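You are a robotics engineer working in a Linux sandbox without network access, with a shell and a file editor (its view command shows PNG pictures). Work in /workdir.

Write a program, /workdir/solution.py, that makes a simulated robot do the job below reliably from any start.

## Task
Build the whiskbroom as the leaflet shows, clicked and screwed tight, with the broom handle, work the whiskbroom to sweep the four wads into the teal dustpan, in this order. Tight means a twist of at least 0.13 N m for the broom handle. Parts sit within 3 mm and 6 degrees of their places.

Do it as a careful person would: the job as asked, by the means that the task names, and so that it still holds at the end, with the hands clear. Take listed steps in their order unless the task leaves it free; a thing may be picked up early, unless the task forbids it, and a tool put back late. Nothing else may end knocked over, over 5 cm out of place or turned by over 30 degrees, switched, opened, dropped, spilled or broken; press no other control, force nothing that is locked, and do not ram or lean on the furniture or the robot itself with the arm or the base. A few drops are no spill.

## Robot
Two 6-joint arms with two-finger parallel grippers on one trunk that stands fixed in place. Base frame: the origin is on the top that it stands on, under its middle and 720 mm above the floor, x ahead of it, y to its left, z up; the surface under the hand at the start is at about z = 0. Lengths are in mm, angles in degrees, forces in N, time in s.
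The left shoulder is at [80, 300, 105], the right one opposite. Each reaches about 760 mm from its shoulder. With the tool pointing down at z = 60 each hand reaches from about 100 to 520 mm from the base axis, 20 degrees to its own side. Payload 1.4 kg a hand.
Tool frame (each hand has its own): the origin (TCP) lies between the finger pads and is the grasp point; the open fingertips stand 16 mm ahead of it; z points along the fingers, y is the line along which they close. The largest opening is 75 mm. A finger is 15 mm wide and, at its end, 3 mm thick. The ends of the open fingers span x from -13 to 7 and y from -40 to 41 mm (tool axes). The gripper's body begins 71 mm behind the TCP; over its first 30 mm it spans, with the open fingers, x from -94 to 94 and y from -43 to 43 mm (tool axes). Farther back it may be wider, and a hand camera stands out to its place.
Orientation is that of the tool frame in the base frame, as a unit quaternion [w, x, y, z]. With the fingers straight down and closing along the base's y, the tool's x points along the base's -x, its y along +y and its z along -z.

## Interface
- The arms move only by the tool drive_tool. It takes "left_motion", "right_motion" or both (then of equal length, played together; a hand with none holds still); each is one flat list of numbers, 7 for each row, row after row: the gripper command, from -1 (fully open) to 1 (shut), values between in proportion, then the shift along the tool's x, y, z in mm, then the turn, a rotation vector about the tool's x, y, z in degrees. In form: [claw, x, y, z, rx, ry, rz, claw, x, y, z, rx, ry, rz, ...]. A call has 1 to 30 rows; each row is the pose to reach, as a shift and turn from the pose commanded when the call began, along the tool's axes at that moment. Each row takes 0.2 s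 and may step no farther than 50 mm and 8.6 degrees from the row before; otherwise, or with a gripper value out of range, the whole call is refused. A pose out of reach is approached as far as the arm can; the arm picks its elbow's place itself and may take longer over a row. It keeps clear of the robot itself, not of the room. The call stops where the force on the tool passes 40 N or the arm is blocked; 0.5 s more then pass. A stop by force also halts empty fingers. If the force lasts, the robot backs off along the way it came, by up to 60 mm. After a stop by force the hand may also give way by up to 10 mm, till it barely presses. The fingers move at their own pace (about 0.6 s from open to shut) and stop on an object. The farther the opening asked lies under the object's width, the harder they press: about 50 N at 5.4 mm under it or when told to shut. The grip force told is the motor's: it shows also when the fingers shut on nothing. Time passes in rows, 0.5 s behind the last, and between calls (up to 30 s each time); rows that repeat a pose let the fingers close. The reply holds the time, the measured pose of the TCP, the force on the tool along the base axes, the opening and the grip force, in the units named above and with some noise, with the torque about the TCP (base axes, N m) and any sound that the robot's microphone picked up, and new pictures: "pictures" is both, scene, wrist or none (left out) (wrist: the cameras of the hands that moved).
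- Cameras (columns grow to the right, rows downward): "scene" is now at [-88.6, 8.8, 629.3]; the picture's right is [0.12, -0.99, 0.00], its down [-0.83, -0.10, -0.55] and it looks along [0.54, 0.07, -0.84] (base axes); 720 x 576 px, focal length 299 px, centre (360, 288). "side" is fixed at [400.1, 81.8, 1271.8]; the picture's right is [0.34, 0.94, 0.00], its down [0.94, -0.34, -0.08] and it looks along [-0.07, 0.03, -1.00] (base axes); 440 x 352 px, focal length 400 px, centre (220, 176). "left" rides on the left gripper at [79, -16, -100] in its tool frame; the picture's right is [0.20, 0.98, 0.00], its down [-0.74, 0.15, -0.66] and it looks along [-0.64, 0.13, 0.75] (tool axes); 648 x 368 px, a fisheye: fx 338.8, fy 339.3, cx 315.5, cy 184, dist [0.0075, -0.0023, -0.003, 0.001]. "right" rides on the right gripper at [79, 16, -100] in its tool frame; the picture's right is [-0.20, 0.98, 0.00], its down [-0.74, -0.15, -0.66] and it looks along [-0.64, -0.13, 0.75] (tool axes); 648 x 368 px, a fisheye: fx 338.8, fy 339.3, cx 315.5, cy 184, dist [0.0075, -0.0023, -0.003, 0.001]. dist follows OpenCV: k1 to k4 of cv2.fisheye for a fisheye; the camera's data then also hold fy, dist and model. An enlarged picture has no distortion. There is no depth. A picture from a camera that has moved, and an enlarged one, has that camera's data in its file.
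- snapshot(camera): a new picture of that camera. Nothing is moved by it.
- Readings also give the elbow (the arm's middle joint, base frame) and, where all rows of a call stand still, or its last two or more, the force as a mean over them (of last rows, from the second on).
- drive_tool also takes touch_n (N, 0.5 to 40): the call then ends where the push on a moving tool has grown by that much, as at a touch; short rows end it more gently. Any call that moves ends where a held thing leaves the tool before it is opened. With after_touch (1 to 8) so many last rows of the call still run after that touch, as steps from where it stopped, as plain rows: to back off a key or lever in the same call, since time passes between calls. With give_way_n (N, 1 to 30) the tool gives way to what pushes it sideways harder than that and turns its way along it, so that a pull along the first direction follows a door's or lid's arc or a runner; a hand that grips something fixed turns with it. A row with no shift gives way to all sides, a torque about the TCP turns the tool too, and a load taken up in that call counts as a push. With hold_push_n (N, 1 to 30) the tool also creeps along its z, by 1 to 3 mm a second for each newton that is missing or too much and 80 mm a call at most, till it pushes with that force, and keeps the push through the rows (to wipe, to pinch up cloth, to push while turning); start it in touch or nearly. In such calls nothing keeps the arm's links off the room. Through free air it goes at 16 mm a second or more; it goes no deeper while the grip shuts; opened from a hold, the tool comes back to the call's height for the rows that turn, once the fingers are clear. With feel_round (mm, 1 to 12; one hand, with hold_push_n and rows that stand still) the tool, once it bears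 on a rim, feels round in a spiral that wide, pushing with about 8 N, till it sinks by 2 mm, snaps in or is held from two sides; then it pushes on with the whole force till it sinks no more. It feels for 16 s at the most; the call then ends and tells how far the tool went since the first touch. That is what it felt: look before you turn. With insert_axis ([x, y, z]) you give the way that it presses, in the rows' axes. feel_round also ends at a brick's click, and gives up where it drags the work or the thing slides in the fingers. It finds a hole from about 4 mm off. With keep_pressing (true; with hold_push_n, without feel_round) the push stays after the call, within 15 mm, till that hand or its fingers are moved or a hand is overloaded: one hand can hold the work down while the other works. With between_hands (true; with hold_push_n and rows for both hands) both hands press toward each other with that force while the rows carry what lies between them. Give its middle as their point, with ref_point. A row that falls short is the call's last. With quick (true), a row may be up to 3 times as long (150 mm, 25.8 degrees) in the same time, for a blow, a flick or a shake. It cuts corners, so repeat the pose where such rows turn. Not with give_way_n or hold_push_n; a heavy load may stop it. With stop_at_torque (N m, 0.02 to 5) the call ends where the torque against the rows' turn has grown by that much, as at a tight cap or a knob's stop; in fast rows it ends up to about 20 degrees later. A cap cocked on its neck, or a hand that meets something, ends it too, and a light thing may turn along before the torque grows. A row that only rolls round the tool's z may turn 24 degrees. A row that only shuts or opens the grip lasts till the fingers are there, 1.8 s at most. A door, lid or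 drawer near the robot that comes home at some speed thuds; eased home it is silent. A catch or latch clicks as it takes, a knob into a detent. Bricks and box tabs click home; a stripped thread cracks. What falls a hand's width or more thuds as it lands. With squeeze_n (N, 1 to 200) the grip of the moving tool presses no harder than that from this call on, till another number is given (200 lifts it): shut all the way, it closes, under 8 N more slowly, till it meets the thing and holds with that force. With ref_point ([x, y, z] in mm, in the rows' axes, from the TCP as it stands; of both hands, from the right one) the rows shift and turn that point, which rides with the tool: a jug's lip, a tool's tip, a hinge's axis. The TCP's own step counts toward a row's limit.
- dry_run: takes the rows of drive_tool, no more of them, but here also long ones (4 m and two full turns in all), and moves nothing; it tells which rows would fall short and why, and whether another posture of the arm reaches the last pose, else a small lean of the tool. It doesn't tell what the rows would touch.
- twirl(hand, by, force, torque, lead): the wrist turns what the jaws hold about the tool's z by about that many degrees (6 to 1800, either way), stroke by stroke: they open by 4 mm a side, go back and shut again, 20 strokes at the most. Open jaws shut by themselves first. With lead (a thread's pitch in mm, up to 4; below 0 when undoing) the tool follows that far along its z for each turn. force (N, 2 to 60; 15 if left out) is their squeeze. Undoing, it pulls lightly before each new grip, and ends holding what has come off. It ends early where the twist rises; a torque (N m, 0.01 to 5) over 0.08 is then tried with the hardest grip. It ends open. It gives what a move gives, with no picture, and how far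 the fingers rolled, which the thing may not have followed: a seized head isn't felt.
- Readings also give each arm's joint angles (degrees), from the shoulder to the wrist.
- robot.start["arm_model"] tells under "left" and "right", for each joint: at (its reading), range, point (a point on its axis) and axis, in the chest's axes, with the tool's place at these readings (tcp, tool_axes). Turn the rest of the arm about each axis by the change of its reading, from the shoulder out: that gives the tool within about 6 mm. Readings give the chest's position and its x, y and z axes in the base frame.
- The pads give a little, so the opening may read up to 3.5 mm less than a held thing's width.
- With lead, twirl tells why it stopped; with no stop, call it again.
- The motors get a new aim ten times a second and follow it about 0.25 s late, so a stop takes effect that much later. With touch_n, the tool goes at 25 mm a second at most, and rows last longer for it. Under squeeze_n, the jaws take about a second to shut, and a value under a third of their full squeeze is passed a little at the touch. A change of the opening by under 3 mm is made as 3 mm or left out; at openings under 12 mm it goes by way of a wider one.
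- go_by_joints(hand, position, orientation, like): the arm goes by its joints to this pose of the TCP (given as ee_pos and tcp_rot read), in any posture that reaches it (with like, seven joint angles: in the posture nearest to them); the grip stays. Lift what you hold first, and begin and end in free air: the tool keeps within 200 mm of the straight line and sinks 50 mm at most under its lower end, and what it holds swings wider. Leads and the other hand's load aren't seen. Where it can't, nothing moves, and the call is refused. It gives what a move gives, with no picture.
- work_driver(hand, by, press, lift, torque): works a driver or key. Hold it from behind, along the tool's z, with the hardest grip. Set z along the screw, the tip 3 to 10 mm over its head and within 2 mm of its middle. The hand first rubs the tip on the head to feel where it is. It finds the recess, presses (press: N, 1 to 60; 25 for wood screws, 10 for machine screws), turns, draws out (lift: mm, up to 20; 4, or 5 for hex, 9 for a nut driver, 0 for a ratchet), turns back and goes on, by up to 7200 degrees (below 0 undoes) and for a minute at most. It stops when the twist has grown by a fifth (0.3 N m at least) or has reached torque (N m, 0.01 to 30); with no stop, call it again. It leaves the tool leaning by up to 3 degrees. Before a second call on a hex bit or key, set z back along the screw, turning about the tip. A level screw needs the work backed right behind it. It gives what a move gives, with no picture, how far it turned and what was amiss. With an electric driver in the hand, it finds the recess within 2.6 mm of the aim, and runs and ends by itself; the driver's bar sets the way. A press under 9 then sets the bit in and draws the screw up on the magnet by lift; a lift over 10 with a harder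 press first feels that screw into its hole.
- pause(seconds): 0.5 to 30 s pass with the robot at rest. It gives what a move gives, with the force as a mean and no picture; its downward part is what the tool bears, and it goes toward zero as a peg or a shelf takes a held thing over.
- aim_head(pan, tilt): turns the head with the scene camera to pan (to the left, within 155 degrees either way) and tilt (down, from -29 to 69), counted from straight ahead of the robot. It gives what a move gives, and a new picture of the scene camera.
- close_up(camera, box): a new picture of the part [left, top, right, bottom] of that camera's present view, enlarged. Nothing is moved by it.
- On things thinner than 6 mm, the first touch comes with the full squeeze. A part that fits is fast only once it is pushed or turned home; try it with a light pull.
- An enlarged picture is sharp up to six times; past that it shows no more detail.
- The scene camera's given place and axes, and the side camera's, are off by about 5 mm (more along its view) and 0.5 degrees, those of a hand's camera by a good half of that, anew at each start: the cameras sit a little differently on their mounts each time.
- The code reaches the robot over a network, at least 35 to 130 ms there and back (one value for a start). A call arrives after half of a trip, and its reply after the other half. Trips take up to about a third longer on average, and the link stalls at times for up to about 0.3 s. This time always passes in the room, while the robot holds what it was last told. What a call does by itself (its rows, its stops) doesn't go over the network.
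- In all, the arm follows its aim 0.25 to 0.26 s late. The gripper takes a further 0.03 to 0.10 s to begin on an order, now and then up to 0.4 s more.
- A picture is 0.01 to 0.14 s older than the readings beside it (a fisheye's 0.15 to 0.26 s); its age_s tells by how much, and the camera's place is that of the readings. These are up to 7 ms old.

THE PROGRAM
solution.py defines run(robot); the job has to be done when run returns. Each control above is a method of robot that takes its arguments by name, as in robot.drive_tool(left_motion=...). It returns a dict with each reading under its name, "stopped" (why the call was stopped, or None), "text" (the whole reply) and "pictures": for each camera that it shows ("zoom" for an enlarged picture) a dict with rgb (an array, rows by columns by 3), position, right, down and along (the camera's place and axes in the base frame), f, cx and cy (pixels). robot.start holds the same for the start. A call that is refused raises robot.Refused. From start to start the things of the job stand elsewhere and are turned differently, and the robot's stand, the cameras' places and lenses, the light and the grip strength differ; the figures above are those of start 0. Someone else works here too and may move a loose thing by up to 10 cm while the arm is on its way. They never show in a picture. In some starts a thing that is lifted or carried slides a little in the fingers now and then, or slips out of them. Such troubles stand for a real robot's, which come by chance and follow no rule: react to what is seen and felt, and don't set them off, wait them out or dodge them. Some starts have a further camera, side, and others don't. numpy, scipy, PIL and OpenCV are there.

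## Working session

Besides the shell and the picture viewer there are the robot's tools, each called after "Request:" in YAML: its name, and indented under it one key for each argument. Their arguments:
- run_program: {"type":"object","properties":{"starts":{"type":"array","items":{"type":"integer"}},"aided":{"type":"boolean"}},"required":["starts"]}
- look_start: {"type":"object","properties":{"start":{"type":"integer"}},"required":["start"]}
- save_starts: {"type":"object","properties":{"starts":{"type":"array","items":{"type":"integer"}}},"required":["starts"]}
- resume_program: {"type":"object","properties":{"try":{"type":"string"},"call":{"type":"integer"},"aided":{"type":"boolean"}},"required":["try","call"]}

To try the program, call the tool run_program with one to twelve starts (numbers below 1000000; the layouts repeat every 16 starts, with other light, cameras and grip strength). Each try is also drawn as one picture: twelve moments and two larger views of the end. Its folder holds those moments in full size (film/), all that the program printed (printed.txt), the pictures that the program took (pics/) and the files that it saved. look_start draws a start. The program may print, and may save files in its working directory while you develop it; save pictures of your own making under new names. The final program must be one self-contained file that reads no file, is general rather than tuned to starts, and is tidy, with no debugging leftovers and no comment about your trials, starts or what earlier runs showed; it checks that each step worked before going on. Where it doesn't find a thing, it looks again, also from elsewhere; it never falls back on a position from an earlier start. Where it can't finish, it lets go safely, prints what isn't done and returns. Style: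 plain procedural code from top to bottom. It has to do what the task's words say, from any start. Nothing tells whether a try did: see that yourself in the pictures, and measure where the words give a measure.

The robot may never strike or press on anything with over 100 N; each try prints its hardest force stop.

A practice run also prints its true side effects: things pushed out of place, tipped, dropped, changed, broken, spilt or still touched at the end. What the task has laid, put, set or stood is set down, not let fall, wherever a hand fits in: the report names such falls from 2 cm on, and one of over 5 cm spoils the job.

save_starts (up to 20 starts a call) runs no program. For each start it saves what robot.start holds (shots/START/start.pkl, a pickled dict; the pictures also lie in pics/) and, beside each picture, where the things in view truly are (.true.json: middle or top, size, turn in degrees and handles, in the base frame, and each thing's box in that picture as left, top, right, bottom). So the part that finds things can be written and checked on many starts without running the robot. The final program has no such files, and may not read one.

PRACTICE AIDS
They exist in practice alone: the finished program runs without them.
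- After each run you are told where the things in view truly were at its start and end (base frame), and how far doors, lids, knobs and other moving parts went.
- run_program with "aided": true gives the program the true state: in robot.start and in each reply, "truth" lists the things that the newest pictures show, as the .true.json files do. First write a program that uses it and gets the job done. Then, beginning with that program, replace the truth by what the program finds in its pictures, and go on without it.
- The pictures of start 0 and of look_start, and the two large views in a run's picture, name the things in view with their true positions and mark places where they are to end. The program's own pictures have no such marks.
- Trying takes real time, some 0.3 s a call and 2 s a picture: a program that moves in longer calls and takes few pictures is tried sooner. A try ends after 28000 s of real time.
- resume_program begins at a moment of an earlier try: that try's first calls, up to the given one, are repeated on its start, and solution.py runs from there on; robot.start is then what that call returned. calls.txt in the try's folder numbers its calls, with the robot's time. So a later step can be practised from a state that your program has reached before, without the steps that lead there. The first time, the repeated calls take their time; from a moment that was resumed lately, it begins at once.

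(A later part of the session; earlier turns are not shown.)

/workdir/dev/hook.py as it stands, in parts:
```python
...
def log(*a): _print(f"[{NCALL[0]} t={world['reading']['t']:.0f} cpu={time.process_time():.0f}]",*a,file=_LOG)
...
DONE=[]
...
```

Request:
run_program:
  starts: [224,226,228,229,230,232,233,237]
  aided: true

```text
start 224: the program ran to its end; ended at 1342 s after 689 calls; force stops 0; side effects: none; picture: runs/044_start224/film.png
truly, at the start (base frame, mm): bristle bar middle [395.0, 41.0, 95.0], turned -92.0 degrees; broom collar middle [467.0, -158.0, 6.0], turned -95.0 degrees; grip sleeve middle [232.0, -142.0, 33.0], turned 127.0 degrees; bristle tuft middle [362.0, 317.0, 58.0], turned -92.0 degrees; bristle tuft middle [361.0, 257.0, 58.0], turned -92.0 degrees; bristle tuft middle [359.0, 197.0, 58.0], turned -92.0 degrees; bristle tuft middle [252.0, 320.0, 58.0], turned -92.0 degrees; bristle tuft middle [251.0, 260.0, 58.0], turned -92.0 degrees; bristle tuft middle [249.0, 200.0, 58.0], turned -92.0 degrees; broom shoulder middle [374.0, -171.0, 47.0], turned -92.0 degrees; broom handle middle [294.0, -146.0, 67.0], turned -92.0 degrees; hanging cap middle [268.0, -225.0, 22.0], turned 65.0 degrees; teal dustpan middle [491.0, 615.0, 32.0], turned -93.0 degrees; orange tissue wad middle [304.0, 438.0, 13.0], turned 167.0 degrees; small yellow t-shirt middle [606.0, 229.0, 32.0], its own corners (two of the hem, then the upper outer ends) [[527.0, 225.0, 1.0], [599.0, 233.0, 1.0], [655.0, 131.0, 1.0], [551.0, 306.0, 1.0]], the middle of its top edge [690.0, 206.0, 5.0], 21% lying open; whiskbroom leaflet middle [601.0, -145.0, 133.0], turned -88.0 degrees
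truly, at the end (base frame, mm): bristle bar middle [235.0, -72.0, 24.0], turned -32.0 degrees; broom collar middle [269.0, -16.0, 23.0], turned -32.0 degrees; grip sleeve middle [317.0, 60.0, 21.0], turned 146.0 degrees; bristle tuft middle [165.0, -64.0, 25.0], turned -32.0 degrees; bristle tuft middle [187.0, -78.0, 25.0], turned -32.0 degrees; bristle tuft middle [208.0, -91.0, 25.0], turned -32.0 degrees; bristle tuft middle [273.0, -132.0, 25.0], turned -32.0 degrees; bristle tuft middle [252.0, -118.0, 25.0], turned -32.0 degrees; bristle tuft middle [230.0, -105.0, 25.0], turned -32.0 degrees; broom shoulder middle [258.0, -35.0, 24.0], turned -32.0 degrees; broom handle middle [303.0, 38.0, 22.0], turned 148.0 degrees; hanging cap middle [337.0, 92.0, 21.0], turned 148.0 degrees; teal dustpan middle [506.0, 482.0, 32.0], turned 179.0 degrees; green tissue wad middle [459.0, 515.0, 17.0], turned 14.0 degrees; red tissue wad middle [460.0, 472.0, 17.0], turned 50.0 degrees; orange tissue wad middle [460.0, 436.0, 17.0], turned 145.0 degrees

start 226: the program ran to its end; ended at 1400 s after 659 calls; force stops 0; side effects: none; picture: runs/044_start226/film.png
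truly, at the start (base frame, mm): bristle bar middle [365.0, 40.0, 95.0], turned -90.0 degrees; broom collar middle [418.0, -165.0, 6.0], turned -141.0 degrees; grip sleeve middle [197.0, -178.0, 33.0], turned -138.0 degrees; bristle tuft middle [325.0, 315.0, 58.0], turned -90.0 degrees; bristle tuft middle [325.0, 255.0, 58.0], turned -90.0 degrees; bristle tuft middle [325.0, 195.0, 58.0], turned -90.0 degrees; bristle tuft middle [215.0, 315.0, 58.0], turned -90.0 degrees; bristle tuft middle [215.0, 255.0, 58.0], turned -90.0 degrees; bristle tuft middle [215.0, 195.0, 58.0], turned -90.0 degrees; broom shoulder middle [350.0, -173.0, 47.0], turned -90.0 degrees; broom handle middle [270.0, -150.0, 67.0], turned -90.0 degrees; hanging cap middle [335.0, -289.0, 13.0], turned -55.0 degrees; teal dustpan middle [466.0, 480.0, 32.0], turned 176.0 degrees; small yellow t-shirt middle [556.0, 229.0, 32.0], its own corners (two of the hem, then the upper outer ends) [[477.0, 225.0, 1.0], [549.0, 233.0, 1.0], [605.0, 131.0, 1.0], [501.0, 306.0, 1.0]], the middle of its top edge [640.0, 206.0, 5.0], 21% lying open; whiskbroom leaflet middle [553.0, -160.0, 133.0], turned -90.0 degrees; orange tissue wad middle [273.0, 424.0, 13.0], turned 143.0 degrees
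truly, at the end (base frame, mm): bristle bar middle [188.0, -28.0, 24.0], turned -30.0 degrees; broom collar middle [221.0, 29.0, 23.0], turned -30.0 degrees; grip sleeve middle [266.0, 107.0, 21.0], turned -31.0 degrees; bristle tuft middle [117.0, -22.0, 25.0], turned -30.0 degrees; bristle tuft middle [139.0, -35.0, 25.0], turned -30.0 degrees; bristle tuft middle [161.0, -47.0, 25.0], turned -30.0 degrees; bristle tuft middle [228.0, -86.0, 25.0], turned -30.0 degrees; bristle tuft middle [205.0, -73.0, 25.0], turned -30.0 degrees; bristle tuft middle [183.0, -60.0, 25.0], turned -30.0 degrees; broom shoulder middle [210.0, 10.0, 24.0], turned -30.0 degrees; broom handle middle [253.0, 84.0, 22.0], turned 149.0 degrees; hanging cap middle [285.0, 139.0, 21.0], turned 150.0 degrees; teal dustpan middle [472.0, 482.0, 32.0], turned 179.0 degrees; green tissue wad middle [404.0, 514.0, 18.0], turned 82.0 degrees; red tissue wad middle [417.0, 484.0, 17.0], turned 46.0 degrees; purple tissue wad middle [432.0, 517.0, 18.0], turned -62.0 degrees

start 228: the program ran to its end; ended at 1464 s after 718 calls; force stops 0; side effects: none; picture: runs/044_start228/film.png
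truly, at the start (base frame, mm): bristle bar middle [448.0, 29.0, 95.0], turned -83.0 degrees; broom collar middle [506.0, -135.0, 12.0], turned -100.0 degrees; grip sleeve middle [300.0, -188.0, 33.0], turned 61.0 degrees; bristle tuft middle [374.0, 297.0, 58.0], turned -83.0 degrees; bristle tuft middle [382.0, 238.0, 58.0], turned -83.0 degrees; bristle tuft middle [389.0, 178.0, 58.0], turned -83.0 degrees; bristle tuft middle [265.0, 283.0, 58.0], turned -83.0 degrees; bristle tuft middle [272.0, 224.0, 58.0], turned -83.0 degrees; bristle tuft middle [280.0, 164.0, 58.0], turned -83.0 degrees; broom shoulder middle [460.0, -184.0, 47.0], turned -83.0 degrees; broom handle middle [378.0, -171.0, 67.0], turned -83.0 degrees; hanging cap middle [394.0, -270.0, 22.0], turned -22.0 degrees; teal dustpan middle [580.0, 451.0, 32.0], turned -176.0 degrees; orange tissue wad middle [389.0, 466.0, 13.0], turned 171.0 degrees; red tissue wad middle [294.0, 438.0, 13.0], turned -17.0 degrees; green tissue wad middle [287.0, 506.0, 13.0], turned 2.0 degrees
truly, at the end (base frame, mm): bristle bar middle [274.0, -58.0, 24.0], turned -23.0 degrees; broom collar middle [300.0, 3.0, 23.0], turned -23.0 degrees; grip sleeve middle [334.0, 85.0, 24.0], turned 157.0 degrees; bristle tuft middle [203.0, -61.0, 24.0], turned -23.0 degrees; bristle tuft middle [226.0, -71.0, 24.0], turned -23.0 degrees; bristle tuft middle [250.0, -81.0, 24.0], turned -23.0 degrees; bristle tuft middle [320.0, -111.0, 24.0], turned -23.0 degrees; bristle tuft middle [297.0, -101.0, 24.0], turned -23.0 degrees; bristle tuft middle [273.0, -91.0, 24.0], turned -23.0 degrees; broom shoulder middle [291.0, -18.0, 24.0], turned -23.0 degrees; broom handle middle [324.0, 61.0, 24.0], turned 157.0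 degrees; hanging cap middle [349.0, 120.0, 24.0], turned 157.0 degrees; teal dustpan middle [580.0, 451.0, 32.0], turned -176.0 degrees; purple tissue wad middle [514.0, 436.0, 19.0], turned 46.0 degrees; green tissue wad middle [534.0, 508.0, 17.0], turned 7.0 degrees; orange tissue wad middle [540.0, 473.0, 17.0], turned -151.0 degrees

start 229: the program ran to its end; ended at 1319 s after 655 calls; force stops 0; side effects: none; picture: runs/044_start229/film.png
truly, at the start (base frame, mm): bristle bar middle [415.0, 40.0, 95.0], turned -90.0 degrees; broom collar middle [279.0, -319.0, 6.0], turned -38.0 degrees; grip sleeve middle [293.0, -205.0, 33.0], turned -38.0 degrees; bristle tuft middle [375.0, 315.0, 58.0], turned -90.0 degrees; bristle tuft middle [375.0, 255.0, 58.0], turned -90.0 degrees; bristle tuft middle [375.0, 195.0, 58.0], turned -90.0 degrees; bristle tuft middle [265.0, 315.0, 58.0], turned -90.0 degrees; bristle tuft middle [265.0, 255.0, 58.0], turned -90.0 degrees; bristle tuft middle [265.0, 195.0, 58.0], turned -90.0 degrees; broom shoulder middle [392.0, -272.0, 22.0], turned -101.0 degrees; broom handle middle [320.0, -150.0, 67.0], turned -90.0 degrees; hanging cap middle [231.0, -193.0, 22.0], turned -112.0 degrees; teal dustpan middle [518.0, 480.0, 32.0], turned 173.0 degrees; orange tissue wad middle [313.0, 439.0, 13.0], turned 169.0 degrees; whiskbroom leaflet middle [572.0, -154.0, 133.0], turned -88.0 degrees; red tissue wad middle [243.0, 432.0, 13.0], turned 4.0 degrees
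truly, at the end (base frame, mm): bristle bar middle [234.0, -27.0, 24.0], turned -30.0 degrees; broom collar middle [267.0, 30.0, 23.0], turned 152.0 degrees; grip sleeve middle [312.0, 108.0, 21.0], turned -30.0 degrees; bristle tuft middle [164.0, -21.0, 25.0], turned -30.0 degrees; bristle tuft middle [186.0, -34.0, 25.0], turned -30.0 degrees; bristle tuft middle [208.0, -47.0, 25.0], turned -30.0 degrees; bristle tuft middle [274.0, -85.0, 25.0], turned -30.0 degrees; bristle tuft middle [252.0, -72.0, 25.0], turned -30.0 degrees; bristle tuft middle [230.0, -60.0, 25.0], turned -30.0 degrees; broom shoulder middle [256.0, 11.0, 24.0], turned 150.0 degrees; broom handle middle [299.0, 85.0, 22.0], turned 150.0 degrees; hanging cap middle [331.0, 142.0, 21.0], turned -30.0 degrees; teal dustpan middle [518.0, 480.0, 32.0], turned 172.0 degrees; red tissue wad middle [475.0, 486.0, 17.0], turned -89.0 degrees; purple tissue wad middle [481.0, 521.0, 17.0], turned -123.0 degrees; orange tissue wad middle [474.0, 441.0, 17.0], turned 148.0 degrees

start 230: the program ran to its end; ended at 1357 s after 673 calls; force stops 0; side effects: none; picture: runs/044_start230/film.png
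truly, at the start (base frame, mm): bristle bar middle [402.0, 38.0, 95.0], turned -89.0 degrees; broom collar middle [236.0, -156.0, 15.0], turned -89.0 degrees; grip sleeve middle [340.0, -225.0, 33.0], turned -168.0 degrees; bristle tuft middle [357.0, 312.0, 58.0], turned -89.0 degrees; bristle tuft middle [358.0, 252.0, 58.0], turned -89.0 degrees; bristle tuft middle [359.0, 192.0, 58.0], turned -89.0 degrees; bristle tuft middle [247.0, 310.0, 58.0], turned -89.0 degrees; bristle tuft middle [248.0, 250.0, 58.0], turned -89.0 degrees; bristle tuft middle [249.0, 190.0, 58.0], turned -89.0 degrees; broom shoulder middle [235.0, -283.0, 15.0], turned -169.0 degrees; broom handle middle [311.0, -154.0, 67.0], turned -89.0 degrees; hanging cap middle [406.0, -138.0, 22.0], turned -139.0 degrees; teal dustpan middle [531.0, 523.0, 32.0], turned -165.0 degrees; orange tissue wad middle [338.0, 445.0, 13.0], turned 174.0 degrees; red tissue wad middle [247.0, 420.0, 13.0], turned 9.0 degrees; whiskbroom leaflet middle [601.0, -188.0, 133.0], turned -91.0 degrees
truly, at the end (base frame, mm): bristle bar middle [224.0, -32.0, 24.0], turned -30.0 degrees; broom collar middle [257.0, 25.0, 24.0], turned -29.0 degrees; grip sleeve middle [301.0, 103.0, 22.0], turned -27.0 degrees; bristle tuft middle [154.0, -27.0, 25.0], turned -30.0 degrees; bristle tuft middle [176.0, -40.0, 25.0], turned -30.0 degrees; bristle tuft middle [198.0, -52.0, 25.0], turned -30.0 degrees; bristle tuft middle [265.0, -90.0, 25.0], turned -30.0 degrees; bristle tuft middle [243.0, -78.0, 25.0], turned -30.0 degrees; bristle tuft middle [220.0, -65.0, 25.0], turned -30.0 degrees; broom shoulder middle [246.0, 6.0, 24.0], turned 150.0 degrees; broom handle middle [288.0, 80.0, 22.0], turned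 150.0 degrees; hanging cap middle [320.0, 136.0, 21.0], turned -30.0 degrees; teal dustpan middle [531.0, 523.0, 32.0], turned -165.0 degrees; green tissue wad middle [484.0, 531.0, 17.0], turned 25.0 degrees; red tissue wad middle [492.0, 498.0, 17.0], turned 50.0 degrees; purple tissue wad middle [476.0, 559.0, 18.0], turned 45.0 degrees

start 232: the program ran to its end; ended at 1392 s after 705 calls; force stops 0; side effects: none; picture: runs/044_start232/film.png
truly, at the start (base frame, mm): bristle bar middle [465.0, 40.0, 95.0], turned -90.0 degrees; broom collar middle [399.0, -291.0, 6.0], turned 135.0 degrees; grip sleeve middle [278.0, -144.0, 33.0], turned 5.0 degrees; bristle tuft middle [423.0, 318.0, 58.0], turned -90.0 degrees; bristle tuft middle [425.0, 255.0, 58.0], turned -90.0 degrees; bristle tuft middle [425.0, 195.0, 58.0], turned -90.0 degrees; bristle tuft middle [315.0, 315.0, 58.0], turned -90.0 degrees; bristle tuft middle [314.0, 257.0, 58.0], turned -90.0 degrees; bristle tuft middle [315.0, 196.0, 58.0], turned -90.0 degrees; broom shoulder middle [478.0, -187.0, 23.0], turned -93.0 degrees; broom handle middle [370.0, -150.0, 67.0], turned -90.0 degrees; hanging cap middle [342.0, -199.0, 22.0], turned 12.0 degrees; teal dustpan middle [571.0, 513.0, 32.0], turned 163.0 degrees; orange tissue wad middle [374.0, 447.0, 13.0], turned 157.0 degrees; red tissue wad middle [306.0, 460.0, 13.0], turned -6.0 degrees; purple tissue wad middle [376.0, 509.0, 14.0], turned 10.0 degrees
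truly, at the end (base frame, mm): bristle bar middle [283.0, -25.0, 24.0], turned -30.0 degrees; broom collar middle [316.0, 32.0, 24.0], turned 148.0 degrees; grip sleeve middle [361.0, 110.0, 22.0], turned 150.0 degrees; bristle tuft middle [213.0, -20.0, 25.0], turned -30.0 degrees; bristle tuft middle [235.0, -33.0, 25.0], turned -30.0 degrees; bristle tuft middle [257.0, -45.0, 25.0], turned -30.0 degrees; bristle tuft middle [324.0, -84.0, 25.0], turned -30.0 degrees; bristle tuft middle [301.0, -71.0, 25.0], turned -30.0 degrees; bristle tuft middle [279.0, -58.0, 25.0], turned -30.0 degrees; broom shoulder middle [305.0, 13.0, 24.0], turned 150.0 degrees; broom handle middle [348.0, 87.0, 22.0], turned 150.0 degrees; hanging cap middle [380.0, 142.0, 21.0], turned 150.0 degrees; teal dustpan middle [571.0, 513.0, 32.0], turned 163.0 degrees; green tissue wad middle [514.0, 483.0, 17.0], turned -4.0 degrees; purple tissue wad middle [534.0, 529.0, 14.0], turned -119.0 degrees; orange tissue wad middle [545.0, 484.0, 15.0], turned 75.0 degrees

start 233: the program ran to its end; ended at 1488 s after 715 calls; force stops 0; side effects: none; picture: runs/044_start233/film.png
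truly, at the start (base frame, mm): bristle bar middle [415.0, 40.0, 95.0], turned -90.0 degrees; broom collar middle [343.0, -339.0, 6.0], turned 71.0 degrees; grip sleeve middle [294.0, -259.0, 33.0], turned -36.0 degrees; bristle tuft middle [375.0, 315.0, 58.0], turned -90.0 degrees; bristle tuft middle [375.0, 255.0, 58.0], turned -90.0 degrees; bristle tuft middle [375.0, 195.0, 58.0], turned -90.0 degrees; bristle tuft middle [265.0, 315.0, 58.0], turned -90.0 degrees; bristle tuft middle [265.0, 255.0, 58.0], turned -90.0 degrees; bristle tuft middle [265.0, 195.0, 58.0], turned -90.0 degrees; broom shoulder middle [400.0, -173.0, 47.0], turned -90.0 degrees; broom handle middle [320.0, -150.0, 67.0], turned -90.0 degrees; hanging cap middle [474.0, -138.0, 12.0], turned -96.0 degrees; teal dustpan middle [518.0, 479.0, 32.0], turned 178.0 degrees; orange tissue wad middle [316.0, 443.0, 13.0], turned 171.0 degrees; small yellow t-shirt middle [606.0, 229.0, 32.0], its own corners (two of the hem, then the upper outer ends) [[527.0, 225.0, 1.0], [599.0, 233.0, 1.0], [655.0, 131.0, 1.0], [551.0, 306.0, 1.0]], the middle of its top edge [690.0, 206.0, 5.0], 21% lying open; red tissue wad middle [233.0, 428.0, 13.0], turned 6.0 degrees
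truly, at the end (base frame, mm): bristle bar middle [235.0, -27.0, 24.0], turned -31.0 degrees; broom collar middle [269.0, 30.0, 24.0], turned 149.0 degrees; grip sleeve middle [314.0, 107.0, 22.0], turned -31.0 degrees; bristle tuft middle [165.0, -20.0, 25.0], turned -31.0 degrees; bristle tuft middle [186.0, -33.0, 25.0], turned -31.0 degrees; bristle tuft middle [208.0, -46.0, 25.0], turned -31.0 degrees; bristle tuft middle [274.0, -86.0, 25.0], turned -31.0 degrees; bristle tuft middle [252.0, -73.0, 25.0], turned -31.0 degrees; bristle tuft middle [230.0, -60.0, 25.0], turned -31.0 degrees; broom shoulder middle [257.0, 11.0, 24.0], turned -31.0 degrees; broom handle middle [301.0, 84.0, 22.0], turned 149.0 degrees; hanging cap middle [334.0, 139.0, 21.0], turned 149.0 degrees; teal dustpan middle [518.0, 479.0, 32.0], turned 178.0 degrees; green tissue wad middle [476.0, 471.0, 16.0], turned 87.0 degrees; purple tissue wad middle [479.0, 520.0, 18.0], turned -73.0 degrees; red tissue wad middle [475.0, 421.0, 17.0], turned 9.0 degrees

start 237: the program ran to its end; ended at 1403 s after 709 calls; force stops 0; side effects: none; picture: runs/044_start237/film.png
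truly, at the start (base frame, mm): bristle bar middle [465.0, -10.0, 95.0], turned -90.0 degrees; broom collar middle [346.0, -377.0, 6.0], turned 123.0 degrees; grip sleeve middle [429.0, -397.0, 24.0], turned -169.0 degrees; bristle tuft middle [425.0, 264.0, 58.0], turned -92.0 degrees; bristle tuft middle [425.0, 205.0, 58.0], turned -90.0 degrees; bristle tuft middle [425.0, 145.0, 58.0], turned -90.0 degrees; bristle tuft middle [315.0, 265.0, 58.0], turned -90.0 degrees; bristle tuft middle [315.0, 205.0, 58.0], turned -90.0 degrees; bristle tuft middle [315.0, 145.0, 58.0], turned -90.0 degrees; broom shoulder middle [441.0, -255.0, 23.0], turned -84.0 degrees; broom handle middle [370.0, -200.0, 67.0], turned -90.0 degrees; hanging cap middle [284.0, -343.0, 13.0], turned 120.0 degrees; teal dustpan middle [527.0, 507.0, 32.0], turned -85.0 degrees; orange tissue wad middle [376.0, 391.0, 13.0], turned 151.0 degrees; red tissue wad middle [296.0, 389.0, 13.0], turned 11.0 degrees; purple tissue wad middle [363.0, 477.0, 14.0], turned -3.0 degrees
truly, at the end (base frame, mm): bristle bar middle [281.0, -76.0, 25.0], turned -30.0 degrees; broom collar middle [315.0, -19.0, 24.0], turned -22.0 degrees; grip sleeve middle [360.0, 58.0, 22.0], turned -29.0 degrees; bristle tuft middle [211.0, -70.0, 25.0], turned -30.0 degrees; bristle tuft middle [233.0, -83.0, 25.0], turned -30.0 degrees; bristle tuft middle [255.0, -96.0, 25.0], turned -30.0 degrees; bristle tuft middle [321.0, -135.0, 25.0], turned -30.0 degrees; bristle tuft middle [299.0, -122.0, 25.0], turned -30.0 degrees; bristle tuft middle [277.0, -109.0, 25.0], turned -30.0 degrees; broom shoulder middle [304.0, -38.0, 24.0], turned 150.0 degrees; broom handle middle [347.0, 36.0, 23.0], turned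 149.0 degrees; hanging cap middle [379.0, 91.0, 21.0], turned -30.0 degrees; teal dustpan middle [559.0, 462.0, 32.0], turned 180.0 degrees; whiskbroom leaflet middle [624.0, -237.0, 133.0], turned -87.0 degrees; green tissue wad middle [515.0, 484.0, 17.0], turned 8.0 degrees; orange tissue wad middle [522.0, 438.0, 17.0], turned 91.0 degrees
```

```bash
cd /workdir; for r in runs/044*; do echo == $r; grep "PRINT\|GAVE\|ALL DONE\|STOP\|Trace\|Error\|KEY\|thud" $r/log.txt | cut -c1-170 | head -20; grep "TRUTH" $r/log.txt | sed "s/.*TRUTH \([a-z]*\) (array(\([^)]*\)), 'yaw', \([^,]*\), 'tilt', \([^,]*\),.*/\1\2 y\3 t\4/" | tr -s ' ' | tr '\n' ';'; echo; grep survey_wads $r/log.txt | tail -1 | cut -c20-260; done
```

```text
== runs/044_start224
[85 t=172 cpu=43] KEY heard snap
[460 t=889 cpu=98] PRINT the sleeve is not where it was seen 
[686 t=1334 cpu=164] ALL DONE
shoulder[ 0., 0., 139.] y0.0 t0;collar[ 0., 0., 161.] y24.0 t0;handle[ -0., 1., 225.] y194.0 t0;sleeve[ -1., -0., 251.] y252.0 t0;cap[ -1., -0., 288.] y179.0 t0;
] survey_wads left (True, [array([-2.,  2.]), array([-6.,  3.]), array([-5.,  1.]), array([-5.,  4.]), array([-4.,  1.])], (array([48.+48.j, 44.+13.j, 46.-61.j, 47.-29.j]), array([0., 0., 0., 0.]), array([100., 444.]), -179))
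== runs/044_start226
[85 t=179 cpu=42] KEY heard snap
[466 t=982 cpu=140] KEY stopped in row 13 (right hand) the held thing left the tool; the commanded pose is now the measured one
[466 t=982 cpu=140] HEARD thud
[466 t=982 cpu=140] STOP stopped in row 13 (right hand): the held thing left the tool; the commanded pose is now the measured one [array([ 31.,  -1.,  82.,  57.,  71., -3
[466 t=982 cpu=140] PRINT the right arm did not get through: stopped in row 13 (right hand): the held thing left the tool; the commanded pose is now the measured one 
[656 t=1392 cpu=200] ALL DONE
shoulder[ 0., -1., 139.] y-1.0 t0;collar[ 1., 0., 161.] y-19.0 t0;handle[ 0., 1., 225.] y201.0 t0;sleeve[ 0., 1., 251.] y27.0 t0;cap[ 0., 1., 288.] y180.0 t0;
] survey_wads left (True, [array([3., 1.]), array([1., 2.]), array([2., 1.]), array([2., 2.]), array([3., 0.])], (array([50.+67.j, 53. +2.j, 40.-33.j, 68.-28.j]), array([0., 0., 0., 0.]), array([104., 442.]), 179))
== runs/044_start228
[94 t=187 cpu=43] KEY heard snap
[715 t=1455 cpu=172] ALL DONE
shoulder[ 0.9, -1.1, 139. ] y0.0 t0;collar[ 0.9, -1.1, 161. ] y10.0 t0;handle[ 1. , -0.1, 225. ] y198.0 t0;sleeve[ 1. , -0.1, 251. ] y158.0 t0;cap[ 1.1, 0.9, 288. ] y181.0 t0;
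] survey_wads left (True, [array([-1.,  1.]), array([-4., -0.]), array([-3., -0.]), array([-1.,  1.]), array([-1.,  1.])], (array([38.-24.j, 32. +7.j, 65. +9.j, 42.-60.j]), array([0., 0., 0., 0.]), array([183., 402.]), 177))
== runs/044_start229
[89 t=181 cpu=43] KEY heard snap
[468 t=924 cpu=101] PRINT the sleeve is not where it was seen 
[652 t=1311 cpu=158] ALL DONE
shoulder[ 0., -1., 139.] y180.0 t0;collar[ 0., -1., 161.] y115.0 t0;handle[ 0., 0., 225.] y195.0 t0;sleeve[ 0., 0., 251.] y19.0 t0;cap[ 0., 0., 288.] y0.0 t0;
] survey_wads left (True, [array([5., 0.]), array([4., 1.]), array([4., 1.]), array([2., 1.]), array([2., 1.])], (array([41.+44.j, 45. +0.j, 43.-36.j, 40.-70.j]), array([0., 0., 0., 0.]), array([101., 439.]), 173))
== runs/044_start230
[92 t=187 cpu=42] KEY heard snap
[670 t=1349 cpu=162] ALL DONE
shoulder[ -0., -1., 139.] y180.0 t0;collar[ -0., -1., 161.] y-27.0 t0;handle[ 0., 0., 225.] y196.0 t0;sleeve[ 1., 1., 251.] y-79.0 t0;cap[ 1., 1., 288.] y1.0 t0;
] survey_wads left (True, [array([2., 4.]), array([0., 2.]), array([1., 1.]), array([2., 3.]), array([2., 1.])], (array([40.+48.j, 43.+16.j, 43.-48.j, 44.-18.j]), array([0., 0., 0., 0.]), array([136., 482.]), -166))
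== runs/044_start232
[92 t=183 cpu=47] KEY heard snap
[702 t=1384 cpu=172] ALL DONE
shoulder[ 0., 1., 139.] y180.0 t0;collar[ 0., 1., 161.] y251.0 t0;handle[ 1., 1., 225.] y202.0 t0;sleeve[ 1., 1., 251.] y152.0 t0;cap[ 1., 1., 288.] y182.0 t0;
] survey_wads left (True, [array([-0.,  0.]), array([4., 2.]), array([5., 0.]), array([3., 1.]), array([ 4., -0.])], (array([12.+35.j, 44.-37.j, 41. -3.j, 44.+47.j]), array([0., 0., 0., 0.]), array([102., 473.]), 162))
== runs/044_start233
[105 t=231 cpu=60] KEY heard snap
[712 t=1479 cpu=184] ALL DONE
shoulder[ 0., 1., 139.] y0.0 t0;collar[ 1., 1., 161.] y205.0 t0;handle[ 0., 1., 225.] y207.0 t0;sleeve[ 1., 1., 251.] y28.0 t0;cap[ 0., 1., 288.] y181.0 t0;
] survey_wads left (True, [array([4., 0.]), array([ 5., -0.]), array([ 6., -0.]), array([6., 1.]), array([ 5., -1.])], (array([15.+36.j, 42.+59.j, 40.-40.j, 42.+11.j]), array([0., 0., 0., 0.]), array([ 98., 440.]), 179))
== runs/044_start237
[94 t=194 cpu=56] KEY heard snap
[706 t=1396 cpu=177] ALL DONE
shoulder[ 0., 0., 139.] y179.0 t0;collar[ 0., 0., 161.] y-83.0 t0;handle[ 0., 1., 225.] y210.0 t0;sleeve[ 1., 1., 251.] y-47.0 t0;cap[ 0., 0., 288.] y0.0 t0;
] survey_wads left (True, [array([-0.,  1.]), array([-29.,   8.]), array([-1.,  1.]), array([1., 3.]), array([-1.,  1.])], (array([38.+24.j, 14.-11.j, 34.-53.j, 46.-20.j]), array([0., 0., 0., 0.]), array([ 95., 471.]), 180))
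```

Request:
run_program:
  starts: [241,243,247,250,251,252,254,255]
  aided: true

```text
start 241: the program ran to its end; ended at 1305 s after 667 calls; force stops 0; side effects: none; picture: runs/045_start241/film.png
truly, at the start (base frame, mm): bristle bar middle [392.0, 36.0, 95.0], turned -89.0 degrees; broom collar middle [246.0, -154.0, 15.0], turned -104.0 degrees; grip sleeve middle [458.0, -228.0, 24.0], turned -178.0 degrees; bristle tuft middle [348.0, 311.0, 58.0], turned -89.0 degrees; bristle tuft middle [349.0, 251.0, 58.0], turned -89.0 degrees; bristle tuft middle [350.0, 191.0, 58.0], turned -89.0 degrees; bristle tuft middle [238.0, 309.0, 58.0], turned -89.0 degrees; bristle tuft middle [239.0, 249.0, 58.0], turned -89.0 degrees; bristle tuft middle [240.0, 189.0, 58.0], turned -89.0 degrees; broom shoulder middle [381.0, -177.0, 47.0], turned -89.0 degrees; broom handle middle [300.0, -155.0, 67.0], turned -89.0 degrees; hanging cap middle [253.0, -307.0, 13.0], turned -16.0 degrees; teal dustpan middle [514.0, 498.0, 32.0], turned -180.0 degrees; orange tissue wad middle [340.0, 446.0, 13.0], turned 157.0 degrees; red tissue wad middle [263.0, 437.0, 13.0], turned 15.0 degrees; small yellow t-shirt middle [606.0, 229.0, 32.0], its own corners (two of the hem, then the upper outer ends) [[527.0, 225.0, 1.0], [599.0, 233.0, 1.0], [655.0, 131.0, 1.0], [551.0, 306.0, 1.0]], the middle of its top edge [690.0, 206.0, 5.0], 21% lying open
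truly, at the end (base frame, mm): bristle bar middle [211.0, -33.0, 25.0], turned -29.0 degrees; broom collar middle [244.0, 25.0, 23.0], turned -30.0 degrees; grip sleeve middle [288.0, 103.0, 22.0], turned -22.0 degrees; bristle tuft middle [141.0, -28.0, 25.0], turned -29.0 degrees; bristle tuft middle [163.0, -40.0, 25.0], turned -29.0 degrees; bristle tuft middle [185.0, -53.0, 25.0], turned -29.0 degrees; bristle tuft middle [252.0, -90.0, 25.0], turned -29.0 degrees; bristle tuft middle [229.0, -78.0, 25.0], turned -29.0 degrees; bristle tuft middle [207.0, -65.0, 25.0], turned -29.0 degrees; broom shoulder middle [233.0, 6.0, 24.0], turned -29.0 degrees; broom handle middle [275.0, 80.0, 23.0], turned 150.0 degrees; hanging cap middle [306.0, 136.0, 22.0], turned 151.0 degrees; teal dustpan middle [514.0, 498.0, 32.0], turned -180.0 degrees; red tissue wad middle [469.0, 492.0, 17.0], turned -81.0 degrees; green tissue wad middle [466.0, 534.0, 18.0], turned 43.0 degrees; orange tissue wad middle [472.0, 455.0, 17.0], turned 170.0 degrees

start 243: the program ran to its end; ended at 1387 s after 706 calls; force stops 0; side effects: none; picture: runs/045_start243/film.png
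truly, at the start (base frame, mm): bristle bar middle [432.0, 39.0, 95.0], turned -91.0 degrees; broom collar middle [286.0, -171.0, 15.0], turned -57.0 degrees; grip sleeve middle [365.0, -240.0, 33.0], turned 150.0 degrees; bristle tuft middle [397.0, 314.0, 58.0], turned -91.0 degrees; bristle tuft middle [396.0, 254.0, 58.0], turned -91.0 degrees; bristle tuft middle [395.0, 194.0, 58.0], turned -91.0 degrees; bristle tuft middle [288.0, 317.0, 58.0], turned -91.0 degrees; bristle tuft middle [286.0, 257.0, 58.0], turned -91.0 degrees; bristle tuft middle [285.0, 197.0, 58.0], turned -91.0 degrees; broom shoulder middle [435.0, -205.0, 23.0], turned 94.0 degrees; broom handle middle [333.0, -149.0, 67.0], turned -91.0 degrees; hanging cap middle [276.0, -287.0, 9.0], turned -160.0 degrees; teal dustpan middle [557.0, 549.0, 32.0], turned 97.0 degrees; orange tissue wad middle [364.0, 452.0, 13.0], turned 167.0 degrees; red tissue wad middle [288.0, 438.0, 13.0], turned 27.0 degrees; green tissue wad middle [295.0, 512.0, 13.0], turned 8.0 degrees
truly, at the end (base frame, mm): bristle bar middle [250.0, -24.0, 24.0], turned -31.0 degrees; broom collar middle [284.0, 32.0, 24.0], turned -32.0 degrees; grip sleeve middle [331.0, 109.0, 22.0], turned 147.0 degrees; bristle tuft middle [180.0, -17.0, 25.0], turned -31.0 degrees; bristle tuft middle [201.0, -30.0, 25.0], turned -31.0 degrees; bristle tuft middle [223.0, -43.0, 25.0], turned -31.0 degrees; bristle tuft middle [288.0, -83.0, 25.0], turned -31.0 degrees; bristle tuft middle [267.0, -70.0, 25.0], turned -31.0 degrees; bristle tuft middle [245.0, -57.0, 25.0], turned -31.0 degrees; broom shoulder middle [273.0, 14.0, 24.0], turned 149.0 degrees; broom handle middle [317.0, 86.0, 22.0], turned 148.0 degrees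; hanging cap middle [351.0, 141.0, 21.0], turned -31.0 degrees; teal dustpan middle [583.0, 492.0, 32.0], turned -179.0 degrees; green tissue wad middle [540.0, 486.0, 16.0], turned 97.0 degrees; purple tissue wad middle [539.0, 528.0, 18.0], turned -68.0 degrees; red tissue wad middle [541.0, 435.0, 17.0], turned 13.0 degrees

start 247: the program ran to its end; ended at 1430 s after 729 calls; force stops 0; side effects: none; picture: runs/045_start247/film.png
truly, at the start (base frame, mm): bristle bar middle [415.0, 40.0, 95.0], turned -90.0 degrees; broom collar middle [420.0, -303.0, 6.0], turned -69.0 degrees; grip sleeve middle [226.0, -138.0, 33.0], turned -157.0 degrees; bristle tuft middle [375.0, 315.0, 58.0], turned -90.0 degrees; bristle tuft middle [375.0, 255.0, 58.0], turned -90.0 degrees; bristle tuft middle [375.0, 195.0, 58.0], turned -90.0 degrees; bristle tuft middle [265.0, 315.0, 58.0], turned -90.0 degrees; bristle tuft middle [265.0, 255.0, 58.0], turned -90.0 degrees; bristle tuft middle [265.0, 195.0, 58.0], turned -90.0 degrees; broom shoulder middle [400.0, -173.0, 47.0], turned -90.0 degrees; broom handle middle [320.0, -150.0, 67.0], turned -90.0 degrees; hanging cap middle [304.0, -274.0, 17.0], turned -15.0 degrees; teal dustpan middle [518.0, 494.0, 32.0], turned 165.0 degrees; orange tissue wad middle [326.0, 440.0, 13.0], turned 163.0 degrees; small yellow t-shirt middle [606.0, 229.0, 32.0], its own corners (two of the hem, then the upper outer ends) [[527.0, 225.0, 1.0], [599.0, 233.0, 1.0], [655.0, 131.0, 1.0], [551.0, 306.0, 1.0]], the middle of its top edge [690.0, 206.0, 5.0], 21% lying open; red tissue wad middle [251.0, 443.0, 13.0], turned 13.0 degrees
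truly, at the end (base frame, mm): bristle bar middle [231.0, -26.0, 24.0], turned -30.0 degrees; broom collar middle [265.0, 31.0, 23.0], turned -30.0 degrees; grip sleeve middle [309.0, 109.0, 23.0], turned -30.0 degrees; bristle tuft middle [161.0, -20.0, 24.0], turned -30.0 degrees; bristle tuft middle [183.0, -33.0, 24.0], turned -30.0 degrees; bristle tuft middle [205.0, -46.0, 24.0], turned -30.0 degrees; bristle tuft middle [271.0, -84.0, 24.0], turned -30.0 degrees; bristle tuft middle [249.0, -71.0, 24.0], turned -30.0 degrees; bristle tuft middle [227.0, -58.0, 24.0], turned -30.0 degrees; broom shoulder middle [253.0, 13.0, 24.0], turned -30.0 degrees; broom handle middle [296.0, 87.0, 23.0], turned 150.0 degrees; hanging cap middle [328.0, 142.0, 23.0], turned 150.0 degrees; teal dustpan middle [518.0, 494.0, 32.0], turned 165.0 degrees; green tissue wad middle [466.0, 465.0, 19.0], turned 34.0 degrees; red tissue wad middle [487.0, 495.0, 17.0], turned -57.0 degrees; purple tissue wad middle [489.0, 527.0, 18.0], turned -64.0 degrees

start 250: the program ran to its end; ended at 1638 s after 798 calls; force stops 0; side effects: none; picture: runs/045_start250/film.png
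truly, at the start (base frame, mm): bristle bar middle [408.0, 56.0, 95.0], turned -89.0 degrees; broom collar middle [390.0, -324.0, 6.0], turned -37.0 degrees; grip sleeve middle [465.0, -206.0, 12.0], turned 91.0 degrees; bristle tuft middle [365.0, 331.0, 58.0], turned -89.0 degrees; bristle tuft middle [366.0, 271.0, 58.0], turned -89.0 degrees; bristle tuft middle [366.0, 211.0, 58.0], turned -89.0 degrees; bristle tuft middle [255.0, 330.0, 58.0], turned -89.0 degrees; bristle tuft middle [256.0, 270.0, 58.0], turned -89.0 degrees; bristle tuft middle [256.0, 210.0, 58.0], turned -89.0 degrees; broom shoulder middle [251.0, -133.0, 23.0], turned -96.0 degrees; broom handle middle [315.0, -135.0, 67.0], turned -89.0 degrees; hanging cap middle [338.0, -350.0, 13.0], turned -75.0 degrees; teal dustpan middle [518.0, 510.0, 32.0], turned 166.0 degrees; orange tissue wad middle [327.0, 423.0, 13.0], turned 163.0 degrees; small yellow t-shirt middle [606.0, 229.0, 32.0], its own corners (two of the hem, then the upper outer ends) [[527.0, 225.0, 1.0], [599.0, 233.0, 1.0], [655.0, 131.0, 1.0], [551.0, 306.0, 1.0]], the middle of its top edge [690.0, 206.0, 5.0], 21% lying open; red tissue wad middle [235.0, 442.0, 13.0], turned -29.0 degrees
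truly, at the end (base frame, mm): bristle bar middle [316.0, 53.0, 24.0], turned 150.0 degrees; broom collar middle [283.0, -4.0, 24.0], turned -26.0 degrees; grip sleeve middle [239.0, -82.0, 22.0], turned -30.0 degrees; bristle tuft middle [386.0, 48.0, 25.0], turned 150.0 degrees; bristle tuft middle [364.0, 61.0, 25.0], turned 150.0 degrees; bristle tuft middle [342.0, 73.0, 25.0], turned 150.0 degrees; bristle tuft middle [276.0, 111.0, 25.0], turned 150.0 degrees; bristle tuft middle [298.0, 99.0, 25.0], turned 150.0 degrees; bristle tuft middle [320.0, 86.0, 25.0], turned 150.0 degrees; broom shoulder middle [294.0, 15.0, 24.0], turned -30.0 degrees; broom handle middle [252.0, -59.0, 22.0], turned -30.0 degrees; hanging cap middle [220.0, -115.0, 21.0], turned 150.0 degrees; teal dustpan middle [518.0, 510.0, 32.0], turned 166.0 degrees; red tissue wad middle [463.0, 472.0, 17.0], turned -96.0 degrees; orange tissue wad middle [476.0, 520.0, 17.0], turned -164.0 degrees; purple tissue wad middle [498.0, 494.0, 18.0], turned -105.0 degrees

start 251: the program ran to its end; ended at 1641 s after 876 calls; force stops 0; side effects: none; picture: runs/045_start251/film.png
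truly, at the start (base frame, mm): bristle bar middle [448.0, -8.0, 95.0], turned -93.0 degrees; broom collar middle [275.0, -251.0, 15.0], turned 21.0 degrees; grip sleeve middle [422.0, -350.0, 24.0], turned -143.0 degrees; bristle tuft middle [421.0, 269.0, 58.0], turned -93.0 degrees; bristle tuft middle [419.0, 209.0, 58.0], turned -93.0 degrees; bristle tuft middle [416.0, 149.0, 58.0], turned -93.0 degrees; bristle tuft middle [312.0, 274.0, 58.0], turned -93.0 degrees; bristle tuft middle [309.0, 214.0, 58.0], turned -93.0 degrees; bristle tuft middle [306.0, 155.0, 58.0], turned -93.0 degrees; broom shoulder middle [437.0, -206.0, 23.0], turned -121.0 degrees; broom handle middle [344.0, -193.0, 67.0], turned -93.0 degrees; hanging cap middle [332.0, -313.0, 18.0], turned 48.0 degrees; teal dustpan middle [577.0, 426.0, 32.0], turned -177.0 degrees; orange tissue wad middle [377.0, 406.0, 13.0], turned 156.0 degrees; red tissue wad middle [290.0, 414.0, 13.0], turned 9.0 degrees; purple tissue wad middle [374.0, 475.0, 14.0], turned -18.0 degrees
truly, at the end (base frame, mm): bristle bar middle [269.0, -61.0, 25.0], turned -32.0 degrees; broom collar middle [304.0, -6.0, 23.0], turned 148.0 degrees; grip sleeve middle [352.0, 71.0, 22.0], turned -32.0 degrees; bristle tuft middle [199.0, -53.0, 25.0], turned -32.0 degrees; bristle tuft middle [221.0, -67.0, 25.0], turned -32.0 degrees; bristle tuft middle [242.0, -80.0, 25.0], turned -32.0 degrees; bristle tuft middle [307.0, -121.0, 25.0], turned -32.0 degrees; bristle tuft middle [285.0, -107.0, 25.0], turned -32.0 degrees; bristle tuft middle [264.0, -94.0, 25.0], turned -32.0 degrees; broom shoulder middle [292.0, -24.0, 24.0], turned 148.0 degrees; broom handle middle [338.0, 48.0, 23.0], turned 148.0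 degrees; hanging cap middle [372.0, 103.0, 21.0], turned 148.0 degrees; teal dustpan middle [577.0, 426.0, 32.0], turned -177.0 degrees; whiskbroom leaflet middle [642.0, -260.0, 133.0], turned -86.0 degrees; purple tissue wad middle [534.0, 497.0, 18.0], turned -10.0 degrees; green tissue wad middle [534.0, 451.0, 15.0], turned 96.0 degrees

start 252: the program ran to its end; ended at 1333 s after 671 calls; force stops 0; side effects: none; picture: runs/045_start252/film.png
truly, at the start (base frame, mm): bristle bar middle [366.0, 36.0, 95.0], turned -94.0 degrees; broom collar middle [278.0, -211.0, 15.0], turned -79.0 degrees; grip sleeve middle [452.0, -194.0, 24.0], turned 135.0 degrees; bristle tuft middle [347.0, 313.0, 58.0], turned -94.0 degrees; bristle tuft middle [343.0, 253.0, 58.0], turned -94.0 degrees; bristle tuft middle [338.0, 193.0, 58.0], turned -94.0 degrees; bristle tuft middle [237.0, 321.0, 58.0], turned -94.0 degrees; bristle tuft middle [233.0, 262.0, 58.0], turned -94.0 degrees; bristle tuft middle [228.0, 202.0, 58.0], turned -94.0 degrees; broom shoulder middle [335.0, -175.0, 47.0], turned -94.0 degrees; broom handle middle [257.0, -146.0, 67.0], turned -94.0 degrees; hanging cap middle [372.0, -344.0, 13.0], turned -140.0 degrees; teal dustpan middle [532.0, 526.0, 32.0], turned -176.0 degrees; orange tissue wad middle [298.0, 448.0, 13.0], turned 145.0 degrees; small yellow t-shirt middle [606.0, 229.0, 32.0], its own corners (two of the hem, then the upper outer ends) [[527.0, 225.0, 1.0], [599.0, 233.0, 1.0], [655.0, 131.0, 1.0], [551.0, 306.0, 1.0]], the middle of its top edge [690.0, 206.0, 5.0], 21% lying open; whiskbroom leaflet middle [602.0, -139.0, 133.0], turned -90.0 degrees
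truly, at the end (base frame, mm): bristle bar middle [272.0, 544.0, 15.0], turned 85.0 degrees; broom collar middle [206.0, 549.0, 15.0], turned 85.0 degrees; grip sleeve middle [117.0, 557.0, 14.0], turned -97.0 degrees; bristle tuft middle [297.0, 478.0, 16.0], turned 85.0 degrees; bristle tuft middle [299.0, 503.0, 16.0], turned 85.0 degrees; bristle tuft middle [301.0, 528.0, 16.0], turned 85.0 degrees; bristle tuft middle [307.0, 605.0, 15.0], turned 85.0 degrees; bristle tuft middle [305.0, 579.0, 16.0], turned 85.0 degrees; bristle tuft middle [303.0, 554.0, 16.0], turned 85.0 degrees; broom shoulder middle [228.0, 547.0, 15.0], turned 85.0 degrees; broom handle middle [143.0, 555.0, 14.0], turned -95.0 degrees; hanging cap middle [79.0, 560.0, 14.0], turned 85.0 degrees; teal dustpan middle [532.0, 526.0, 32.0], turned -176.0 degrees; red tissue wad middle [487.0, 497.0, 17.0], turned -77.0 degrees; purple tissue wad middle [489.0, 529.0, 18.0], turned -51.0 degrees; orange tissue wad middle [491.0, 461.0, 17.0], turned 96.0 degrees

start 254: the program ran to its end; ended at 1264 s after 627 calls; force stops 0; side effects: none; picture: runs/045_start254/film.png
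truly, at the start (base frame, mm): bristle bar middle [444.0, 14.0, 95.0], turned -86.0 degrees; broom collar middle [513.0, -233.0, 6.0], turned 49.0 degrees; grip sleeve middle [355.0, -369.0, 24.0], turned -28.0 degrees; bristle tuft middle [387.0, 286.0, 58.0], turned -86.0 degrees; bristle tuft middle [391.0, 226.0, 58.0], turned -86.0 degrees; bristle tuft middle [395.0, 166.0, 58.0], turned -86.0 degrees; bristle tuft middle [277.0, 279.0, 58.0], turned -86.0 degrees; bristle tuft middle [281.0, 219.0, 58.0], turned -86.0 degrees; bristle tuft middle [285.0, 159.0, 58.0], turned -86.0 degrees; broom shoulder middle [442.0, -200.0, 47.0], turned -86.0 degrees; broom handle middle [361.0, -182.0, 67.0], turned -86.0 degrees; hanging cap middle [288.0, -353.0, 13.0], turned -38.0 degrees; teal dustpan middle [565.0, 443.0, 32.0], turned -178.0 degrees; orange tissue wad middle [371.0, 393.0, 13.0], turned 139.0 degrees; red tissue wad middle [277.0, 373.0, 13.0], turned -25.0 degrees; purple tissue wad middle [370.0, 457.0, 14.0], turned -9.0 degrees
truly, at the end (base frame, mm): bristle bar middle [264.0, -64.0, 24.0], turned -27.0 degrees; broom collar middle [294.0, -5.0, 23.0], turned 153.0 degrees; grip sleeve middle [335.0, 75.0, 22.0], turned 157.0 degrees; bristle tuft middle [194.0, -62.0, 25.0], turned -27.0 degrees; bristle tuft middle [216.0, -73.0, 25.0], turned -27.0 degrees; bristle tuft middle [239.0, -85.0, 25.0], turned -27.0 degrees; bristle tuft middle [307.0, -120.0, 25.0], turned -27.0 degrees; bristle tuft middle [285.0, -108.0, 25.0], turned -27.0 degrees; bristle tuft middle [262.0, -97.0, 25.0], turned -27.0 degrees; broom shoulder middle [284.0, -24.0, 24.0], turned -27.0 degrees; broom handle middle [323.0, 52.0, 23.0], turned 153.0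 degrees; hanging cap middle [353.0, 110.0, 21.0], turned 153.0 degrees; teal dustpan middle [565.0, 443.0, 32.0], turned -178.0 degrees; green tissue wad middle [518.0, 508.0, 17.0], turned -1.0 degrees; purple tissue wad middle [520.0, 454.0, 18.0], turned -68.0 degrees; orange tissue wad middle [532.0, 408.0, 17.0], turned 121.0 degrees

start 255: the program ran to its end; ended at 1287 s after 646 calls; force stops 0; side effects: none; picture: runs/045_start255/film.png
truly, at the start (base frame, mm): bristle bar middle [415.0, 40.0, 95.0], turned -90.0 degrees; broom collar middle [417.0, -149.0, 15.0], turned 137.0 degrees; grip sleeve middle [312.0, -323.0, 24.0], turned -90.0 degrees; bristle tuft middle [375.0, 315.0, 58.0], turned -90.0 degrees; bristle tuft middle [375.0, 255.0, 58.0], turned -90.0 degrees; bristle tuft middle [375.0, 195.0, 58.0], turned -90.0 degrees; bristle tuft middle [265.0, 315.0, 58.0], turned -90.0 degrees; bristle tuft middle [265.0, 255.0, 58.0], turned -90.0 degrees; bristle tuft middle [265.0, 195.0, 58.0], turned -90.0 degrees; broom shoulder middle [391.0, -268.0, 22.0], turned 101.0 degrees; broom handle middle [320.0, -150.0, 67.0], turned -90.0 degrees; hanging cap middle [253.0, -328.0, 13.0], turned -123.0 degrees; teal dustpan middle [524.0, 476.0, 32.0], turned 173.0 degrees; orange tissue wad middle [326.0, 447.0, 13.0], turned 141.0 degrees; small yellow t-shirt middle [606.0, 229.0, 32.0], its own corners (two of the hem, then the upper outer ends) [[527.0, 225.0, 1.0], [599.0, 233.0, 1.0], [655.0, 131.0, 1.0], [551.0, 306.0, 1.0]], the middle of its top edge [690.0, 206.0, 5.0], 21% lying open; whiskbroom leaflet middle [573.0, -124.0, 133.0], turned -90.0 degrees
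truly, at the end (base frame, mm): bristle bar middle [234.0, -28.0, 24.0], turned -31.0 degrees; grip sleeve middle [313.0, 106.0, 22.0], turned -31.0 degrees; bristle tuft middle [164.0, -22.0, 24.0], turned -30.0 degrees; bristle tuft middle [186.0, -35.0, 24.0], turned -31.0 degrees; bristle tuft middle [208.0, -48.0, 25.0], turned -31.0 degrees; bristle tuft middle [274.0, -87.0, 25.0], turned -31.0 degrees; bristle tuft middle [252.0, -74.0, 25.0], turned -31.0 degrees; bristle tuft middle [230.0, -61.0, 25.0], turned -30.0 degrees; broom shoulder middle [257.0, 10.0, 24.0], turned 149.0 degrees; broom handle middle [300.0, 84.0, 22.0], turned 149.0 degrees; hanging cap middle [333.0, 139.0, 21.0], turned 150.0 degrees; teal dustpan middle [525.0, 476.0, 32.0], turned 173.0 degrees; green tissue wad middle [478.0, 503.0, 17.0], turned 37.0 degrees; red tissue wad middle [474.0, 460.0, 17.0], turned 45.0 degrees; orange tissue wad middle [473.0, 423.0, 17.0], turned 85.0 degrees; purple tissue wad middle [486.0, 532.0, 18.0], turned 82.0 degrees
```

```bash
cd /workdir; cat > dev/rep.sh <<'EOF'
for r in runs/$1*; do echo == $r; grep "PRINT\|GAVE\|ALL DONE\|STOP\|Trace\|Error\|KEY\|thud" $r/log.txt | grep -v "KEY heard" | cut -c1-150 | head -20; grep "TRUTH" $r/log.txt | sed "s/.*TRUTH \([a-z]*\) (array(\([^)]*\)), 'yaw', \([^,]*\), 'tilt', \([^,]*\),.*/\1\2 y\3 t\4/" | tr -s ' ' | tail -1 | tr '\n' ';'; grep survey_wads $r/log.txt | tail -1 | sed 's/.*)\], (array/ /' | cut -c1-100; done
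EOF
bash dev/rep.sh 045
```

```text
== runs/045_start241
[664 t=1296 cpu=163] ALL DONE
cap[ 1., 1., 288.] y180.0 t0; ([43.+45.j, 47. +9.j, 26.-55.j, 48.-33.j]), array([0., 0., 0., 0.]), array([131., 461.]), 179))
== runs/045_start243
[327 t=581 cpu=79] KEY the right upper arm leant on something, up to 31 N 
[703 t=1378 cpu=161] ALL DONE
cap[ 0., 0., 288.] y-6.0 t0; ([15.+38.j, 42.+58.j, 43.-35.j, 43. +7.j]), array([0., 0., 0., 0.]), array([138., 458.]), -178))
== runs/045_start247
[726 t=1421 cpu=164] ALL DONE
cap[ 1., 1., 288.] y181.0 t0; ([14.+45.j, 31. +7.j, 35.-25.j, 43.+42.j]), array([0., 0., 0., 0.]), array([101., 453.]), 166))
== runs/045_start250
[663 t=1330 cpu=175] PRINT the right arm does not reach that far 
[667 t=1340 cpu=176] PRINT the right arm does not reach that far 
[795 t=1632 cpu=213] ALL DONE
cap[ 1., 1., 288.] y1.0 t0; ([44. +4.j, 44.+52.j, 13.+21.j, 42.-44.j]), array([0., 0., 0., 0.]), array([116., 453.]), 165))
== runs/045_start251
[313 t=539 cpu=90] KEY stopped in row 5 (right hand) the held thing left the tool; the commanded pose is now the measured one
[313 t=539 cpu=90] STOP stopped in row 5 (right hand): the held thing left the tool; the commanded pose is now the measured one [array([ 65.,  23.,  9
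[313 t=539 cpu=90] PRINT the right arm did not get through: stopped in row 5 (right hand): the held thing left the tool; the commanded pose is now the
[410 t=707 cpu=110] PRINT the shoulder did not go on 
[469 t=799 cpu=122] PRINT the shoulder did not go on 
[873 t=1633 cpu=197] ALL DONE
cap[ 0., 0., 288.] y180.0 t0; ([43.+45.j, 45.+10.j, 39.-70.j, 42.-26.j]), array([0., 0., 0., 0.]), array([107., 439.]), -175))
== runs/045_start252
[668 t=1324 cpu=154] ALL DONE
cap[ -0.1, 1. , 288. ] y0.0 t0; ([46.+66.j, 48.+29.j, 43. -3.j, 47.-39.j]), array([0., 0., 0., 0.]), array([129., 501.]), -172))
== runs/045_start254
[624 t=1256 cpu=163] ALL DONE
cap[ 0., -0., 288.] y181.0 t0; ([36.+35.j, 47.+67.j, 44.-11.j, 44.-66.j]), array([0., 0., 0., 0.]), array([147., 421.]), 179))
== runs/045_start255
[643 t=1278 cpu=170] ALL DONE
cap[ 0., 0., 288.] y179.0 t0; ([45.+60.j, 47.+24.j, 46.-50.j, 49.-19.j]), array([0., 0., 0., 0.]), array([106., 436.]), 173))
```

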